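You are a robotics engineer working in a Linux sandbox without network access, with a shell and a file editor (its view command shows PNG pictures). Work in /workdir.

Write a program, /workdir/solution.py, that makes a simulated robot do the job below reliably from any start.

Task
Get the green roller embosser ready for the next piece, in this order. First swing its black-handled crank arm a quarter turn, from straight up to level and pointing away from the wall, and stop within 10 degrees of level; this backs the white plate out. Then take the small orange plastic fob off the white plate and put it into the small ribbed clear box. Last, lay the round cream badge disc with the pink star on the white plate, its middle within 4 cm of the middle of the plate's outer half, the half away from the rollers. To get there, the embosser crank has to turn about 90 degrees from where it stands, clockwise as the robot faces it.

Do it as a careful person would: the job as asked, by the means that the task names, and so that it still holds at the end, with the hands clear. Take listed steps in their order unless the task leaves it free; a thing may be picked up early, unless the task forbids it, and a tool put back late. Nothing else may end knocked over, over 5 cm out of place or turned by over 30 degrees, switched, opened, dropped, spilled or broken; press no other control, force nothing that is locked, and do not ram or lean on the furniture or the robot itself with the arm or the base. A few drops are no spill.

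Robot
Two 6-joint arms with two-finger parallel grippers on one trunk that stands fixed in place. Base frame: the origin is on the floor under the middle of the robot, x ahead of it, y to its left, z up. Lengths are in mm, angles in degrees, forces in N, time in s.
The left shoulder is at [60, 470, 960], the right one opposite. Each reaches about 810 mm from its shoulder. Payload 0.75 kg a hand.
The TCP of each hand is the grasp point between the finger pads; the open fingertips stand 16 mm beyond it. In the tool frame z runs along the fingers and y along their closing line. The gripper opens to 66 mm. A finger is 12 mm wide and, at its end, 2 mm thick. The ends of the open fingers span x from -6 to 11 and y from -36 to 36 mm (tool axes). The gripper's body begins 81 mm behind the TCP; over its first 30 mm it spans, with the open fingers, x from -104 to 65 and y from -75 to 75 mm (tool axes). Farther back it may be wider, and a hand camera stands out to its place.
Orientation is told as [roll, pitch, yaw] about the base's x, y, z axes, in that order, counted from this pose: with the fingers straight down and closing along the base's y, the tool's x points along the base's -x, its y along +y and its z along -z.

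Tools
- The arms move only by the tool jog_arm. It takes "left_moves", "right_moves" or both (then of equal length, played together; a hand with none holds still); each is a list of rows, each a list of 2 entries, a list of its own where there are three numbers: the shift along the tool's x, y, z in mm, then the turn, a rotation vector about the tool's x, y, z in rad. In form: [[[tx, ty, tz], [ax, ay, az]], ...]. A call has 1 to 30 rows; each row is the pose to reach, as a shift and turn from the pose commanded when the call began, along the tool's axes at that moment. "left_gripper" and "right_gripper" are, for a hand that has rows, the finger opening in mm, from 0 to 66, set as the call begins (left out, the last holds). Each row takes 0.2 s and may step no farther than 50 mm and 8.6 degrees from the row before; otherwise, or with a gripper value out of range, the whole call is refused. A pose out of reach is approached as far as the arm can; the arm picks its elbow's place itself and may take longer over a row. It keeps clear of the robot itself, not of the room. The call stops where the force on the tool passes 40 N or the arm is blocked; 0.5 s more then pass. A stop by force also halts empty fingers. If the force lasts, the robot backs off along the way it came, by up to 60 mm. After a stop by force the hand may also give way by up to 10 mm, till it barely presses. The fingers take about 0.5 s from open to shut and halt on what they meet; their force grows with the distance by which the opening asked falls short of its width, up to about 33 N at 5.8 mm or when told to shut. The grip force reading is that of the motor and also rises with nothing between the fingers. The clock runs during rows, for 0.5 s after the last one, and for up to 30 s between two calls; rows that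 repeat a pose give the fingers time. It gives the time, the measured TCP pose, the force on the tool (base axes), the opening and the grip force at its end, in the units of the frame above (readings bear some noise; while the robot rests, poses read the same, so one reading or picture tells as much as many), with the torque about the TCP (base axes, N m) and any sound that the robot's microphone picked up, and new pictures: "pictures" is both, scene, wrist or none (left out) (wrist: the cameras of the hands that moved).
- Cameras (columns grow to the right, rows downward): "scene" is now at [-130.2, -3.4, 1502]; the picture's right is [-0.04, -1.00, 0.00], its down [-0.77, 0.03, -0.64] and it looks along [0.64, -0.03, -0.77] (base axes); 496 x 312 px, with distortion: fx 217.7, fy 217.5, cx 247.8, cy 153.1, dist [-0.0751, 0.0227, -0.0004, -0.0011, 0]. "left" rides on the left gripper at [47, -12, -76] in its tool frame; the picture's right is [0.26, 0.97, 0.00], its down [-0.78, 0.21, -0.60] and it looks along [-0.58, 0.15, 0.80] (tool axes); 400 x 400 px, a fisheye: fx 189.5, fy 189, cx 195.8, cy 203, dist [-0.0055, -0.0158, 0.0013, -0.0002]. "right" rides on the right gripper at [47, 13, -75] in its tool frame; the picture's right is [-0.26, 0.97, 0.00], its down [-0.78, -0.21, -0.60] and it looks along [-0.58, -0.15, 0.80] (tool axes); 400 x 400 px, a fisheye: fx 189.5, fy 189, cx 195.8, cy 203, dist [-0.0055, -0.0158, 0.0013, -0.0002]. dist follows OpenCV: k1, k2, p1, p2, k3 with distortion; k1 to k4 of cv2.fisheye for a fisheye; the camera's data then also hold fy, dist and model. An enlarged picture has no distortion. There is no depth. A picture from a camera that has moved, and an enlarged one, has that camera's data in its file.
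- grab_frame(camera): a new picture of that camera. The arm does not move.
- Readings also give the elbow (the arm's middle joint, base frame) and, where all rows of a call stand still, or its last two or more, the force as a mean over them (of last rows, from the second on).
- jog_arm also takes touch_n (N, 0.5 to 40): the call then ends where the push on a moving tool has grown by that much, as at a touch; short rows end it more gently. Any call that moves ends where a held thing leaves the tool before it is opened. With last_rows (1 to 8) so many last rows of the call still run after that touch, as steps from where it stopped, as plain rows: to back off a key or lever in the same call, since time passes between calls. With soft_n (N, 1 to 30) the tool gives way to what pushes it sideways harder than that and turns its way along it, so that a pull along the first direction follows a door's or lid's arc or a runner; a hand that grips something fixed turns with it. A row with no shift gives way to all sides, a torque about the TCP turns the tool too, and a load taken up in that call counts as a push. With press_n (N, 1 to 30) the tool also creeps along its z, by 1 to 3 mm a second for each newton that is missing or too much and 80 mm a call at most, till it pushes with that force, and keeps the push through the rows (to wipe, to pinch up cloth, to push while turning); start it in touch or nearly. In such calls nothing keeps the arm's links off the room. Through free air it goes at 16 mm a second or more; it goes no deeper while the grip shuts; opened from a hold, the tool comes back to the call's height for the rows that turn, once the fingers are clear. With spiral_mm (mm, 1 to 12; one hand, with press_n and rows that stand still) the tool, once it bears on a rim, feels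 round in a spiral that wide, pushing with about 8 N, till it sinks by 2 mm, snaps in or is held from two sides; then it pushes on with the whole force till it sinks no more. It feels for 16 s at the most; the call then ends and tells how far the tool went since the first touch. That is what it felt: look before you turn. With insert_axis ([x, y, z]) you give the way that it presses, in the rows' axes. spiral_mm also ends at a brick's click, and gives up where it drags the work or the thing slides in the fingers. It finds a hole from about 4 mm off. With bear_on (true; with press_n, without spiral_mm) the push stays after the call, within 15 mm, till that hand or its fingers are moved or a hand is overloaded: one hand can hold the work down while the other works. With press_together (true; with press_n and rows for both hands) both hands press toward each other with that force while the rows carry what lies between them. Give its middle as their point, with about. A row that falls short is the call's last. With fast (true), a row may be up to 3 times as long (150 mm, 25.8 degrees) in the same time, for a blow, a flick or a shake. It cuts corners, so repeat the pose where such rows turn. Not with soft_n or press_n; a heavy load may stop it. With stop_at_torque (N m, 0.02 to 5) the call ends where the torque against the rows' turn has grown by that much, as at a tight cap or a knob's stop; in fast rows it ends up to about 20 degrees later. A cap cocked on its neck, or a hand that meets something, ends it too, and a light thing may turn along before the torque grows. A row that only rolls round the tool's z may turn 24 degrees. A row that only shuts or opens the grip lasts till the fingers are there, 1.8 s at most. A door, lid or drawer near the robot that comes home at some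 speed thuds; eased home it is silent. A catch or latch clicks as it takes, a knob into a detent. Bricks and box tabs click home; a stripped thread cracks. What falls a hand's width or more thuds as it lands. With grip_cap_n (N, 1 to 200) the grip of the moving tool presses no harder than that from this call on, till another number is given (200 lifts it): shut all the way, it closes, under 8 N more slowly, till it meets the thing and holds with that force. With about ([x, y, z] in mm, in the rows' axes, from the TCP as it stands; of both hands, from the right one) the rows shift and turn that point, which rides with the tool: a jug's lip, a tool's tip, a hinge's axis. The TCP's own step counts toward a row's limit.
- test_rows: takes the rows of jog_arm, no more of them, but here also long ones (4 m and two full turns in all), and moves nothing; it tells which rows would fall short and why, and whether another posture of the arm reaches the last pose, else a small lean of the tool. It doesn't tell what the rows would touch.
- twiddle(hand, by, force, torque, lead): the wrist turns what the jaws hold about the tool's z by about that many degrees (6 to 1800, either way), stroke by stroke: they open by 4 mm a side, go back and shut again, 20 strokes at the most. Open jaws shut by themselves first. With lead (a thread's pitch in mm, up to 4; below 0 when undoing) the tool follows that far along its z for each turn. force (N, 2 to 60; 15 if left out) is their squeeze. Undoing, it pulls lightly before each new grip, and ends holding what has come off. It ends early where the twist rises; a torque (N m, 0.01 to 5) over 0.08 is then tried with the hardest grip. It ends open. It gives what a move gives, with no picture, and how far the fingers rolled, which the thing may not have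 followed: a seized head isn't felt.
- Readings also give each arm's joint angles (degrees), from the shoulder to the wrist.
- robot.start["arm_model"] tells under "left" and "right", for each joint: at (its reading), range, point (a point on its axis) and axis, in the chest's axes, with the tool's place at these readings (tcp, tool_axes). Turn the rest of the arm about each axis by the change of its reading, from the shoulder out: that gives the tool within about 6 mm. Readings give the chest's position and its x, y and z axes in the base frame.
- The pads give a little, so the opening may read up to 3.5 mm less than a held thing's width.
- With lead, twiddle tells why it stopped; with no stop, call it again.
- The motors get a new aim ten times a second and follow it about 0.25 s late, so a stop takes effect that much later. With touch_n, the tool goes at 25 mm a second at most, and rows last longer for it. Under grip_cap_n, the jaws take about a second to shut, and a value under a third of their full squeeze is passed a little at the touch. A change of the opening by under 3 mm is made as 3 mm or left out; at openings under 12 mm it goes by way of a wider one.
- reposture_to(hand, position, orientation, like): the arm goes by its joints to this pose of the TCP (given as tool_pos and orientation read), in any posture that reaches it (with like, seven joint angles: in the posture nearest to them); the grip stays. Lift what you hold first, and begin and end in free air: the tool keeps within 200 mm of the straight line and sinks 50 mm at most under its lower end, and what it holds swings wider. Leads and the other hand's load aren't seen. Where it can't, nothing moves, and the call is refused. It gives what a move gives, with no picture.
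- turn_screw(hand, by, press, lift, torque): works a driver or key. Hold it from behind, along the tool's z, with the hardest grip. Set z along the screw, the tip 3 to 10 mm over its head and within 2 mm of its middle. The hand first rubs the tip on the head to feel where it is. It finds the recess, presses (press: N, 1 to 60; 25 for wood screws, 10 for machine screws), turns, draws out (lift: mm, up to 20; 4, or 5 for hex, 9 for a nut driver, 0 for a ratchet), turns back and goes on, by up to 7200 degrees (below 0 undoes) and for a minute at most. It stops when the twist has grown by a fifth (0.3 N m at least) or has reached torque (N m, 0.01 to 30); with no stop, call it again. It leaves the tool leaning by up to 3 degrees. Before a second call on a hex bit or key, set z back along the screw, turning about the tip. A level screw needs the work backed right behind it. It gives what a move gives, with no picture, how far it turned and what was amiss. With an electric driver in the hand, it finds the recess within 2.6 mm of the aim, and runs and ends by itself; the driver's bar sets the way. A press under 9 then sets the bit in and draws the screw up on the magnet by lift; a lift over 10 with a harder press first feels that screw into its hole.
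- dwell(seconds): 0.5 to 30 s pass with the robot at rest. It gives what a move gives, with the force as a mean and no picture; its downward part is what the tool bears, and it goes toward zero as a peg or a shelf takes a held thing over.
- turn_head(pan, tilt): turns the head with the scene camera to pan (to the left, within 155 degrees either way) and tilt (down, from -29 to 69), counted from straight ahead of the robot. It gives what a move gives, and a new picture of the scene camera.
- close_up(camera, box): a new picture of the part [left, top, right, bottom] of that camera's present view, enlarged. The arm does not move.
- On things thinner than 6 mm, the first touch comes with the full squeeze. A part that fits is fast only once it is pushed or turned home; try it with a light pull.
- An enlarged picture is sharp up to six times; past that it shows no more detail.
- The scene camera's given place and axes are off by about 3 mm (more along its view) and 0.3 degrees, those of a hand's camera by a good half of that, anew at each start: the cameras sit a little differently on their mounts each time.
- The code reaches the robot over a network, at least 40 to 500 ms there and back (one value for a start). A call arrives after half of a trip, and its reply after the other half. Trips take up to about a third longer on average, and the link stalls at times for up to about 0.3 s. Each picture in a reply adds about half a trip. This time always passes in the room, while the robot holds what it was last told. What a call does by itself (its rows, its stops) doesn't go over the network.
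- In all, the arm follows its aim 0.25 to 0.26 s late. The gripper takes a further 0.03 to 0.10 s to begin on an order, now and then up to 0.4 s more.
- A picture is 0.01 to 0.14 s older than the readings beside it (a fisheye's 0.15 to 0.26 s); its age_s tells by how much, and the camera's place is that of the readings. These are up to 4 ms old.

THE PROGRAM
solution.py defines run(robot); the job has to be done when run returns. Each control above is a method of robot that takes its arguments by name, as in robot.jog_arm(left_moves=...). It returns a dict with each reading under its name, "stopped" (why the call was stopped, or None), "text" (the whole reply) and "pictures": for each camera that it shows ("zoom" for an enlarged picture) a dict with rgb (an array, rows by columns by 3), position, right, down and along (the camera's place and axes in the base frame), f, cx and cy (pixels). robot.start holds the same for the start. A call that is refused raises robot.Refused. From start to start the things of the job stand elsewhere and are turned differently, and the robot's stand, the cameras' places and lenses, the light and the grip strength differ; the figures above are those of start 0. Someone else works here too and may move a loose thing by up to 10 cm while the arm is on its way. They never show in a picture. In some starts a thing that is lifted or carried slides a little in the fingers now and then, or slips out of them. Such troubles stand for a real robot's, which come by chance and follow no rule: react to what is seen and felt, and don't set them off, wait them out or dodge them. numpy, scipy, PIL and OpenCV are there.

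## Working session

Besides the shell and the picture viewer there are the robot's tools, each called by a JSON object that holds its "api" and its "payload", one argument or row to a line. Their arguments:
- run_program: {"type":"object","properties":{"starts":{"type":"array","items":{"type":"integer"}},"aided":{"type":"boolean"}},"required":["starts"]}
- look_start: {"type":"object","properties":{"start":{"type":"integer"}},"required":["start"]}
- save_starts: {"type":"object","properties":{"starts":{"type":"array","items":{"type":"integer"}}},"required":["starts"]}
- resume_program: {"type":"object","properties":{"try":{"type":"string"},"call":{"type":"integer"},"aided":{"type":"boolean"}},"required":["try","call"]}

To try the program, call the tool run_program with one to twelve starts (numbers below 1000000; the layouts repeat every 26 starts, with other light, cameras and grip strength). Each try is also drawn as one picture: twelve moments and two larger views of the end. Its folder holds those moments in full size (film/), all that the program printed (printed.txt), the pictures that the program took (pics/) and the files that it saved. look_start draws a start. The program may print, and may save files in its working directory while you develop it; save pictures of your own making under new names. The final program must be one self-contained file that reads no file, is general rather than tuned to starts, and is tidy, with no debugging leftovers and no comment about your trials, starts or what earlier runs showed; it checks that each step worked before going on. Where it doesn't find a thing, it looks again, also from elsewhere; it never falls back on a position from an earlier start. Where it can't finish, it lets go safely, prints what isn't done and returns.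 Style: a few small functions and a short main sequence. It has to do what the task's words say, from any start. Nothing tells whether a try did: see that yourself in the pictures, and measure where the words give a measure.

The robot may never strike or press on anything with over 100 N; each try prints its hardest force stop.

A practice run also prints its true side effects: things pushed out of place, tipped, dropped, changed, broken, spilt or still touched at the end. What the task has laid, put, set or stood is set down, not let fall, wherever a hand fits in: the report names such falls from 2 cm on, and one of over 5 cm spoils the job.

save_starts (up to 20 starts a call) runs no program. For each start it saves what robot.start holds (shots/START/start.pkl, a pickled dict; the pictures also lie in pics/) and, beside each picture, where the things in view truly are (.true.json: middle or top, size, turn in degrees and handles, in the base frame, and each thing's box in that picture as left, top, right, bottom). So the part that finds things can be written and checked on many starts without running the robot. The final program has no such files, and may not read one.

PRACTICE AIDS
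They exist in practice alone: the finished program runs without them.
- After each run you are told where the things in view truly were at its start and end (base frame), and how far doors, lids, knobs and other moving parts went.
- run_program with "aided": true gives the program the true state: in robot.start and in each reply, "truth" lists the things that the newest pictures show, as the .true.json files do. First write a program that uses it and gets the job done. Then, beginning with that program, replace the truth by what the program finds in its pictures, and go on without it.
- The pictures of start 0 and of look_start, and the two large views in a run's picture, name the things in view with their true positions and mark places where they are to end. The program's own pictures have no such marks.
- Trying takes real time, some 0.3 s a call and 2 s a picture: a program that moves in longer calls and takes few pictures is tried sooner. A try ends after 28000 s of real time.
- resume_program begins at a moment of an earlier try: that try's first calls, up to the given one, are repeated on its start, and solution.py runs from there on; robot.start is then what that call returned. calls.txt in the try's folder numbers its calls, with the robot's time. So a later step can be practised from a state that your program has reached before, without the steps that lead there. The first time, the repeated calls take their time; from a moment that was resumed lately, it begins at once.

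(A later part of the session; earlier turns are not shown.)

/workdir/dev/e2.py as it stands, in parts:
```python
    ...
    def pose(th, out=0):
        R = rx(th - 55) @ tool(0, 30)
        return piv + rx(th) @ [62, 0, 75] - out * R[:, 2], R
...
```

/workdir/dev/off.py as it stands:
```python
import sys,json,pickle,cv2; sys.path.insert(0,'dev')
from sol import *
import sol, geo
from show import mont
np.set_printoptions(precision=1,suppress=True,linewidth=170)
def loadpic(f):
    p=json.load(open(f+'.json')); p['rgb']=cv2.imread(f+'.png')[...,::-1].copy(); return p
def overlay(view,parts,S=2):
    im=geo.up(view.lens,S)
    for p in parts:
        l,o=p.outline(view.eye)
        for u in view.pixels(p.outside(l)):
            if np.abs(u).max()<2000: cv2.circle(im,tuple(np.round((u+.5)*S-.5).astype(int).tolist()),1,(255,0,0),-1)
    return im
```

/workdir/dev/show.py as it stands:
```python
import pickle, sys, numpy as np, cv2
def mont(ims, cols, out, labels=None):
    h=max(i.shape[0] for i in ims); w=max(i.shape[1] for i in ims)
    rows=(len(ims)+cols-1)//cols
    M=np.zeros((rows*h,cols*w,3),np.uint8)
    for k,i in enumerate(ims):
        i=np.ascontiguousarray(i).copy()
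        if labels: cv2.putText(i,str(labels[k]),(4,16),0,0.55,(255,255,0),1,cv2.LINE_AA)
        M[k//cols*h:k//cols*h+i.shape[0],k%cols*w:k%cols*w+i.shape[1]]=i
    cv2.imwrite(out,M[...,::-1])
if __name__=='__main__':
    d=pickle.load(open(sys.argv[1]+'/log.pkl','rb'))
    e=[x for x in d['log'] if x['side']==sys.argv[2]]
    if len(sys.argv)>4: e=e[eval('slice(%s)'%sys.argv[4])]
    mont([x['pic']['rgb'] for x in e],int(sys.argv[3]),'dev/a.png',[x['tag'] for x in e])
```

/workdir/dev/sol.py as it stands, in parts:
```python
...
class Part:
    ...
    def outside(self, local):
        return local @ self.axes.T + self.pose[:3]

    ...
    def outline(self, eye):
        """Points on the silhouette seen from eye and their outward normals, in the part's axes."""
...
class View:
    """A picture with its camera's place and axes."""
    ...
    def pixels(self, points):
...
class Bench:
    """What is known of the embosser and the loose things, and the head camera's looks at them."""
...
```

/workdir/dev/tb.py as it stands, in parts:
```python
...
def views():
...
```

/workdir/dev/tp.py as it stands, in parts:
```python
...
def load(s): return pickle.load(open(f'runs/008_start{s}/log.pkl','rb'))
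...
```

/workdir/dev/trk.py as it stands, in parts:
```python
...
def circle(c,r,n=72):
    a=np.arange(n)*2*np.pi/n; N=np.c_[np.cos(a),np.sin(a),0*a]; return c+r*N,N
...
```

```bash
cd /workdir; for s in 12 13 15; do echo == $s; awk '/TESTDROP/{p=1;n++} p&&n==1' runs/016_start$s/log.txt | egrep 'TESTDROP|SURVEY|LOOK|HOMED|!! (pick|carry|home)|TRUE [a-z]|LAND' | sed 's/ e\[.*d\[[^]]*\]//; s/frame\[[^]]*\]//; s/lag\[[^]]*\]//; s/badge\[ -[89].*//' | cut -c1-200 | head -$((s==12?9:26)); done
```

```text
== 12
TESTDROP [  44.1 -214.3   24.9]
  #59 t114 l tip[  43.  -214.    57.4]  w35.0 f[-10.1  12.1  -2.2] s532 TRUE pre[  40. -223.   40.]y-68t65
  #60 t117 l tip[  41.4 -210.3  107.4]  w35.0 f[-0.6  2.4 -8.4] s550 TRUE pre[  71. -219.   15.]y-4t90
#63 SURVEY  crank 88.5 plate -81.6 fob unseen box[  70.8 -274.4    0.     0.6]0.74 
#72 SURVEY  crank 88.6 plate -81.7 fob[  71.  -221.4   11.1   80.6]TILT[45.  0.  0.]0.37 box[  70.8 -274.7    0.     0.6]0.76 
#73 SURVEY  crank 88.5 plate -81.6 fob unseen box[  70.7 -274.5    0.     0.8]0.75 
#82 SURVEY  crank 88.4 plate -81.6 fob unseen box[  70.9 -274.5    0.     0.6]0.74 
#91 SURVEY  crank 88.6 plate -81.7 fob unseen box[  70.7 -274.6    0.     0.8]0.75 
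#100 SURVEY  crank 88.8 plate -81.7 fob unseen box[  70.7 -274.6    0.     1. ]0.74 
== 13
TESTDROP [  18.  -171.6   28. ]
  #64 t109 l tip[  12.4 -167.6   44.3]  w35.0 f[-6.5  5.4 -3.5] s479 TRUE pre[  18. -181.   31.]y-81t18
#68 SURVEY  crank 87.8 plate -81.9 fob[  19.8 -178.6   24.8   11.5]TILT[27.  0.  0.]0.98 box[  71.6 -274.4    0.     0.5]0.88 
  #70 LOOK fob[  17.1 -179.6   25.3    9.4]TILT[24.  0.  0.] sc0.98 tip[  17.9 -176.3   95. ]
  #72 LOOK fob[  19.5 -178.5   25.4   11. ]TILT[27.  0.  0.] sc0.70 tip[  19.7 -182.1   60.3]
  #74 LOOK fob[  18.9 -183.1   24.3    4.4]TILT[24.  0.  0.] sc0.74 tip[  19.  -180.7   37.6]
  #76 LOOK fob[  19.3 -183.3   24.1    4.4]TILT[24.  0.  0.] sc0.72 tip[  18.7 -180.3   33.6]
  #78 LOOK fob[  17.6 -179.2   25.1    7.6]TILT[27.  0.  0.] sc0.67 tip[  20.1 -182.3   37.3]
  #80 LOOK fob[  17.9 -179.7   25.3    8.6]TILT[24.  0.  0.] sc0.97 tip[  18.5 -180.8   34.6]
  HOMED fob cost 8.0 lean -15 heading -93 tip[  17.9 -179.7   22.3]
LAND
  #86 LOOK fob[  23.3 -170.    27.3   99.7]TILT[45.  0.  0.] sc0.53 tip[  17.8 -179.8   22.1]
!! pick the fingers are not round the fob
#91 SURVEY  crank 87.8 plate -81.9 fob[  19.9 -178.5   24.8   11.9]TILT[27.  0.  0.]0.98 box[  71.5 -274.3    0.     0.5]0.88 
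  #93 LOOK fob[  17.3 -179.4   25.2    9. ]TILT[24.  0.  0.] sc0.98 tip[  18.3 -175.2   94.4]
  #95 LOOK fob[  19.8 -178.5   25.4   10.8]TILT[27.  0.  0.] sc0.71 tip[  20.  -182.7   60.8]
  #97 LOOK fob[  19.2 -183.    24.3    3.8]TILT[24.  0.  0.] sc0.72 tip[  19.8 -180.5   38.3]
  #99 LOOK fob[  19.7 -183.4   24.1    4.4]TILT[24.  0.  0.] sc0.71 tip[  19.2 -179.5   34.1]
  #101 LOOK fob[  19.8 -183.    24.4    4.9]TILT[24.  0.  0.] sc0.74 tip[  18.9 -183.    35.5]
  HOMED fob cost 7.7 lean -15 heading -93 tip[  19.8 -183.    21.4]
LAND
  #105 LOOK fob[  19.1 -183.1   24.6    8.5]TILT[24.  0.  0.] sc0.85 tip[  21.  -185.1   21.7]
  #106 t195 l tip[  19.3 -183.5   23.8]  w31.0 f[-10.8   9.6  -1.4] s529 TRUE pre[  18. -182.   31.]y-86t18
  #107 t198 l tip[  18.  -181.3   48.5]  w30.7 f[-0.9  1.9 -9.5] s537 TRUE pre[  17. -180.   56.]y-86t19
  #108 t200 l tip[  19.4 -183.    63.9]  w30.7 f[-0.9  2.5 -9.3] s542 TRUE pre[  18. -182.   71.]y-86t19
  #109 t201 l tip[  22.7 -192.2   66.4]  w30.7 f[ 11.4 -11.9  -2.7] s542 TRUE pre[  21. -191.   74.]y-79t16
== 15
TESTDROP [  42.1 -215.    22. ]
  #58 t102 l tip[  42.5 -214.2   61.6]  w35.3 f[-11.2  12.3  -2.7] s520 TRUE pre[  62. -216.   19.]y90t128
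#62 SURVEY  crank 88.2 plate -81.9 fob[  60.9 -211.5   15.6  104.2]TILT[45.  0.  0.]0.75 box[  71.2 -274.3    0.     0.4]0.76 
  #64 LOOK fob[  62.4 -219.1   11.8  166.6]TILT[36.  0.  0.] sc0.63 tip[  60.1 -207.8   80.4]
  #66 LOOK fob[  62.6 -217.1   12.4   -1.9]TILT[42.  0.  0.] sc0.90 tip[  61.  -216.2   78.1]
  #68 LOOK fob[  68.8 -215.2   12.3   91.8]TILT[45.  0.  0.] sc0.59 tip[  65.5 -220.7   49.9]
  #70 LOOK fob[  60.5 -216.5   11.7   47.7]TILT[33.  0.  0.] sc0.61 tip[  68.1 -215.5   24.8]
  #72 LOOK fob[  62.2 -218.3   12.8   -3.9]TILT[42.  0.  0.] sc0.82 tip[  66.5 -213.7   21.3]
  #74 LOOK fob[  61.7 -216.9   13.1   53.5]TILT[42.  0.  0.] sc0.61 tip[  62.4 -215.6   21.1]
  HOMED fob cost 15.6 lean 15 heading -88 tip[  61.7 -216.9   10.1]
LAND
  #76 LOOK fob[  67.9 -215.3   12.9   23.4]TILT[39.  0.  0.] sc0.77 tip[  61.3 -216.2   20.7]
!! pick the fingers are not round the fob
#81 SURVEY  crank 88.2 plate -81.9 fob[  61.2 -211.8   15.7  104.9]TILT[45.  0.  0.]0.73 box[  71.1 -274.3    0.     0.4]0.74 
  #83 LOOK fob[  60.6 -215.9   13.8  158.4]TILT[42.  0.  0.] sc0.77 tip[  60.3 -207.6   81.5]
  #85 LOOK fob[  71.5 -209.2   13.5  162.6]TILT[39.  0.  0.] sc0.36 tip[  63.9 -219.4   50.1]
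  #87 LOOK fob[  57.7 -212.1   14.9  151.6]TILT[45.  0.  0.] sc0.78 tip[  69.9 -207.6   87.1]
  #89 LOOK fob[  63.1 -211.1   14.1  164. ]TILT[42.  0.  0.] sc0.60 tip[  55.9 -211.4   70.9]
  #91 LOOK fob[  57.3 -216.9    9.    91.7]TILT[45.  0.  0.] sc0.68 tip[  64.1 -211.7   63. ]
  #93 LOOK fob[  63.2 -211.    13.5  177.5]TILT[39.  0.  0.] sc0.72 tip[  56.8 -214.    79.9]
  #95 LOOK fob[  61.9 -216.2   13.6  176.6]TILT[42.  0.  0.] sc0.92 tip[  63.1 -209.    87.1]
  #97 LOOK fob[  61.6 -218.2   12.1  169.4]TILT[36.  0.  0.] sc0.70 tip[  64.1 -218.    52.2]
  #99 LOOK fob[  58.  -215.3   12.6   85.9]TILT[45.  0.  0.] sc0.63 tip[  63.4 -218.5   34.3]
  #101 LOOK fob[  62.5 -209.8   15.    38.5]TILT[45.  0.  0.] sc0.60 tip[  55.9 -213.1   20.7]
  #103 LOOK fob[  68.9 -207.    11.4   89.1]TILT[45.  0.  0.] sc0.32 tip[  58.  -209.3   26.8]
  #105 LOOK fob[  57.2 -215.9   11.6   86.1]TILT[45.  0.  0.] sc0.61 tip[  69.6 -210.    41.5]
```

```bash
cd /workdir; grep -c . runs/016_start12/log.txt; python3 - <<'E'
import pickle
for s in (12,):
    print([p['tag'] for p in pickle.load(open(f'runs/016_start{s}/views.pkl','rb'))][10:40])
E
cat > dev/crop.py <<'E'
"""crop.py thing run:call ... -> crops round the thing with overlay"""
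import sys,pickle,numpy as np,cv2
from off import *
ims=[];lab=[]
for a in sys.argv[2:]:
    run,call=a.split(':'); P=pickle.load(open('runs/'+run+'/views.pkl','rb'))
    for p in P:
        if p['tag'].split()[0] in call.split(','):
            v=sol.View(p["pic"]); v.eye,v.axes=p['eye'],p['axes']; b=sol.Bench(None)
            for k,q in p['poses'].items(): getattr(b,k).pose=q
            for k,q in p.get('tilts',{}).items(): getattr(b,k).tilt=q
            t=getattr(b,sys.argv[1]); c=t.pose[:3]
            tr=[x for x in p['truth'] or [] if x['name'][:3]=={'fob':'pre','badge':'pri','box':'rib'}[sys.argv[1]]]
            cr=[x for x in p['truth'] or [] if x['name']=='embosser crank']
            if tr and cr: c=np.array(tr[0]['centre'])-np.array(cr[0]['pivot'])+[90,0,125]
            u=v.pixels(c); r=max(np.abs(v.pixels(c+50*np.eye(3))-u).max(),15); S=160/r
            M=np.array([[S,0,160-S*u[0]],[0,S,160-S*u[1]]]); im=cv2.warpAffine(np.asarray(p['pic']['rgb']),M,(320,320),flags=cv2.INTER_CUBIC)
            l,o=t.outline(v.eye)
            for w in v.pixels(t.outside(l)): cv2.circle(im,tuple(np.clip(np.round(M@np.r_[w,1]),-999,999).astype(int).tolist()),1,(0,0,255),-1)
            ims.append(im); lab.append(run[-2:]+' '+p['tag'])
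mont(ims,4,'dev/a.png',lab)
E
python3 dev/crop.py fob 016_start13:70,72,74,86 016_start15:62,64,68,76 016_start12:63,65,69,72
```

```text
140
['30 crank handle', '35 view', '38 crank handle', '41 survey', '43 fob', '45 fob', '47 fob', '50 fob', '63 survey', '65 view', '69 view', '72 survey', '73 survey', '75 view', '79 view', '82 survey', '84 view', '88 view', '91 survey', '93 view', '97 view', '100 survey', '102 view', '106 view', '109 survey', '111 view', '115 view', '119 fob', '122 survey', '124 view']
```

View /workdir/dev/a.png

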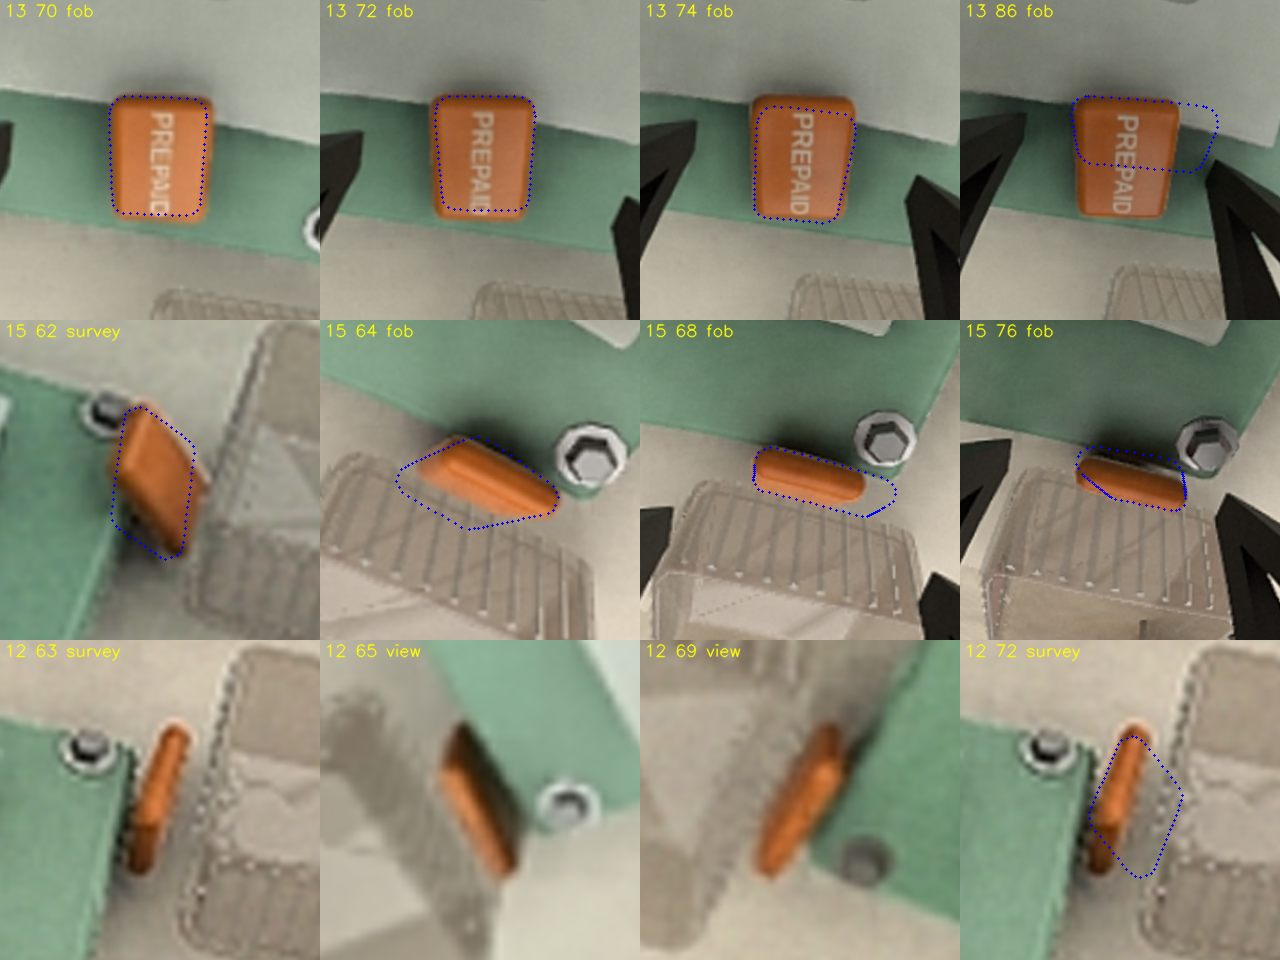

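```bash
cd /workdir; for s in 13 14 15; do echo == $s; awk '/TESTDROP/{n++} n==2' runs/016_start$s/log.txt | egrep 'TESTDROP|SURVEY|LOOK badge|HOMED|!! (pick|carry|home)|TRUE.*(crank|pri)|LAND' | awk '/TRUE/&&!/crank/&&!/SURVEY/{if(k++>2)next} /LAND/{k=0} {print}' | sed 's/ e\[.*d\[[^]]*\]//; s/frame\[[^]]*\]//; s/lag\[[^]]*\]//; s/fob\[.*badge/badge/; s/ f\[[^]]*\]//' | cut -c1-160 | head -36; done
```

```text
== 13
TESTDROP [  -7.5 -175.7   22.2]
  #171 t303 l tip[  -8.5 -174.1   45.7]  w62.6 s478 TRUE pri[  -7. -176.   30.]y-112t17
#175 SURVEY  crank 87.9 plate -81.8 badge[  -5.1 -175.8   27.4   -0.4]TILT[24.  0.  0.]0.97 
  #177 LOOK badge[  -7.  -175.    27.2   -2.3]TILT[21.  0.  0.] sc0.97 tip[  -5.5 -176.    96.4]
  #179 LOOK badge[  -6.8 -174.7   27.4   -0.3]TILT[24.  0.  0.] sc0.92 tip[  -4.5 -176.8   63.4]
  #181 LOOK badge[  -6.9 -174.8   27.4    0.9]TILT[24.  0.  0.] sc0.88 tip[  -6.  -175.6   40.5]
  HOMED badge cost -0.3 lean -20 heading -90 tip[  -6.9 -174.8   24.4]
LAND
  #185 LOOK badge[  -8.  -175.8   27.1   -0.3]TILT[21.  0.  0.] sc0.85 tip[  -7.5 -174.6   22.9]
  #186 t335 l tip[  -9.5 -173.9   25.3]  w56.7 s518 TRUE pri[  -9. -176.   32.]y-112t17
  #187 t337 l tip[ -10.7 -171.7   31.1]  w56.4 s521 TRUE pri[ -10. -174.   38.]y-120t18
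  #188 t338 l tip[ -10.3 -171.8   38. ]  w56.4 s523 TRUE pri[  -9. -174.   45.]y-120t19
  HOMED plate cost 0.4 lean 0 heading -45 tip[   0.  -131.2   31. ]
LAND
  #200 t352 l tip[   1.2 -132.4   41. ]  w56.4 s453 TRUE pri[   1. -132.   49.]y-73t4
  #201 t354 l tip[  -0.3 -130.8   37.9]  w56.4 s450 TRUE pri[   0. -130.   46.]y-73t4
  #202 t355 l tip[   0.2 -130.7   37.7]  w56.4 s450 TRUE pri[   1. -130.   46.]y-73t4
#213 SURVEY  crank 87.9 plate -81.8 badge[   1.5 -131.    31.     1.9]0.96 
== 14
TESTDROP [ -25.8 -169.6   22.2]
  #124 t235 l tip[ -25.6 -167.    43.6]  w62.6 s455 TRUE pri[ -24. -175.   31.]y-80t18
#128 SURVEY  crank 88.6 plate -106.0 badge[ -25.6 -175.3   31.    -0.2]0.96 
  #130 LOOK badge[ -23.1 -175.4   31.    10.4] sc0.74 tip[ -26.6 -171.1  102.9]
  #132 LOOK badge[ -23.2 -175.    31.    15.5] sc0.74 tip[ -19.  -180.2   71.5]
  #134 LOOK badge[ -23.  -175.5   31.    11.8] sc0.56 tip[ -23.4 -175.7   46.6]
  HOMED badge cost 0.1 lean 0 heading -45 tip[ -23.  -175.5   31. ]
LAND
  #137 LOOK badge[ -23.2 -175.9   31.     1.5] sc0.41 tip[ -23.7 -175.6   32.2]
  #138 t267 l tip[ -23.3 -173.1   35. ]  w25.0 s460 TRUE crank 89.7 pri[ -34. -186.   29.]y-84t15
  #139 t269 l tip[ -24.5 -171.7   35.3]  w65.5 s460 TRUE crank 89.8 pri[ -38. -191.   27.]y-90t14
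!! pick the fingers missed the badge
#143 SURVEY  crank 91.0 plate -82.8 badge[ -37.  -190.8   23.4    0.1]TILT[21.  0.  0.]0.97 
  #145 LOOK badge[ -38.3 -189.8   23.2   -2.6]TILT[21.  0.  0.] sc0.94 tip[ -38.5 -186.7   92.2]
  #147 LOOK badge[ -37.1 -189.5   23.5   -0.7]TILT[21.  0.  0.] sc0.90 tip[ -34.7 -194.7   58.3]
  #149 LOOK badge[ -38.9 -190.2   23.1   -0. ]TILT[18.  0.  0.] sc0.94 tip[ -37.6 -189.8   36.6]
  HOMED badge cost 0.7 lean -20 heading -90 tip[ -38.9 -190.2   20.1]
LAND
  #152 LOOK badge[ -37.6 -193.    22.6   -0.6]TILT[18.  0.  0.] sc0.81 tip[ -38.4 -190.7   22.6]
  #153 t303 l tip[ -39.3 -188.6   24.3]  w56.9 s518 TRUE pri[ -39. -190.   29.]y-89t15
  #154 t305 l tip[ -41.2 -185.3   30.1]  w56.9 s520 TRUE pri[ -40. -187.   34.]y-89t16
  #155 t306 l tip[ -38.6 -190.    42.6]  w56.9 s527 TRUE pri[ -38. -191.   47.]y-89t16
  HOMED plate cost 0.4 lean 0 heading -45 tip[   0.  -131.3   31. ]
LAND
  #166 t320 l tip[   1.  -132.4   41. ]  w56.9 s444 TRUE pri[   0. -132.   45.]y-43t6
  #167 t322 l tip[   0.6 -131.6   38.5]  w56.9 s442 TRUE pri[   0. -131.   42.]y-43t6
  #168 t323 l tip[  -0.1 -130.8   36.8]  w56.9 s440 TRUE pri[  -1. -130.   41.]y-43t6
#177 SURVEY  crank 91.0 plate -82.7 badge[  -0.4 -130.1   31.     6.1]0.96 
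== 15
TESTDROP [ -18.8 -213.6   13.1]
  #153 t284 l tip[ -21.8 -208.1   41.4]  w62.6 s486 TRUE pri[ -20. -229.   14.]y-95t24
#157 SURVEY  crank 88.2 plate -81.8 badge[ -18.1 -228.8    9.8    4.1]TILT[21.  0.  0.]0.86 
  #159 LOOK badge[ -19.4 -229.2    9.8   11.5]TILT[21.  0.  0.] sc0.97 tip[ -18.1 -226.1   77.9]
  #161 LOOK badge[ -19.2 -228.1    9.6    3.4]TILT[18.  0.  0.] sc0.96 tip[ -15.5 -232.8   46.2]
  #163 LOOK badge[ -19.  -228.4    9.3    9.8]TILT[18.  0.  0.] sc0.88 tip[ -19.4 -228.6   21.8]
  HOMED badge cost 6.5 lean 0 heading -75 tip[ -19.  -228.4    6.3]
LAND
  #168 LOOK badge[ -20.5 -228.5    9.8    6.1]TILT[18.  0.  0.] sc0.67 tip[ -19.2 -229.1    5. ]
  #169 t319 l tip[ -19.9 -227.2    5.8]  w56.5 s489 TRUE pri[ -19. -228.   15.]y-96t25
  #170 t321 l tip[ -23.1 -223.7   30.8]  w56.5 s495 TRUE pri[ -22. -225.   39.]y-96t26
  #171 t323 l tip[ -19.9 -227.4   43.8]  w56.5 s502 TRUE pri[ -19. -229.   52.]y-96t26
  HOMED plate cost 3.8 lean 0 heading -45 tip[   0. -131.   31.]
LAND
  #180 t335 l tip[   1.7 -132.1   41.8]  w55.4 s433 TRUE pri[   3. -132.   51.]y-63t25
  #181 t336 l tip[   0.3 -130.8   37.8]  w55.4 s430 TRUE pri[   2. -131.   47.]y-63t25
  #182 t337 l tip[   0.4 -131.1   37. ]  w55.4 s429 TRUE pri[   2. -131.   46.]y-63t25
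  #184 t340 l tip[   0.2 -131.    35.2]  w55.4 s428 TRUE crank 88.1 pri[   2. -131.   44.]y-63t23
  #185 t341 l tip[   0.1 -131.    34.3]  w55.4 s427 TRUE crank 88.2 pri[   2. -131.   44.]y-63t22
#190 SURVEY  crank 88.4 plate -81.8 badge[   1.  -126.9   31.     4.3]0.96 
```

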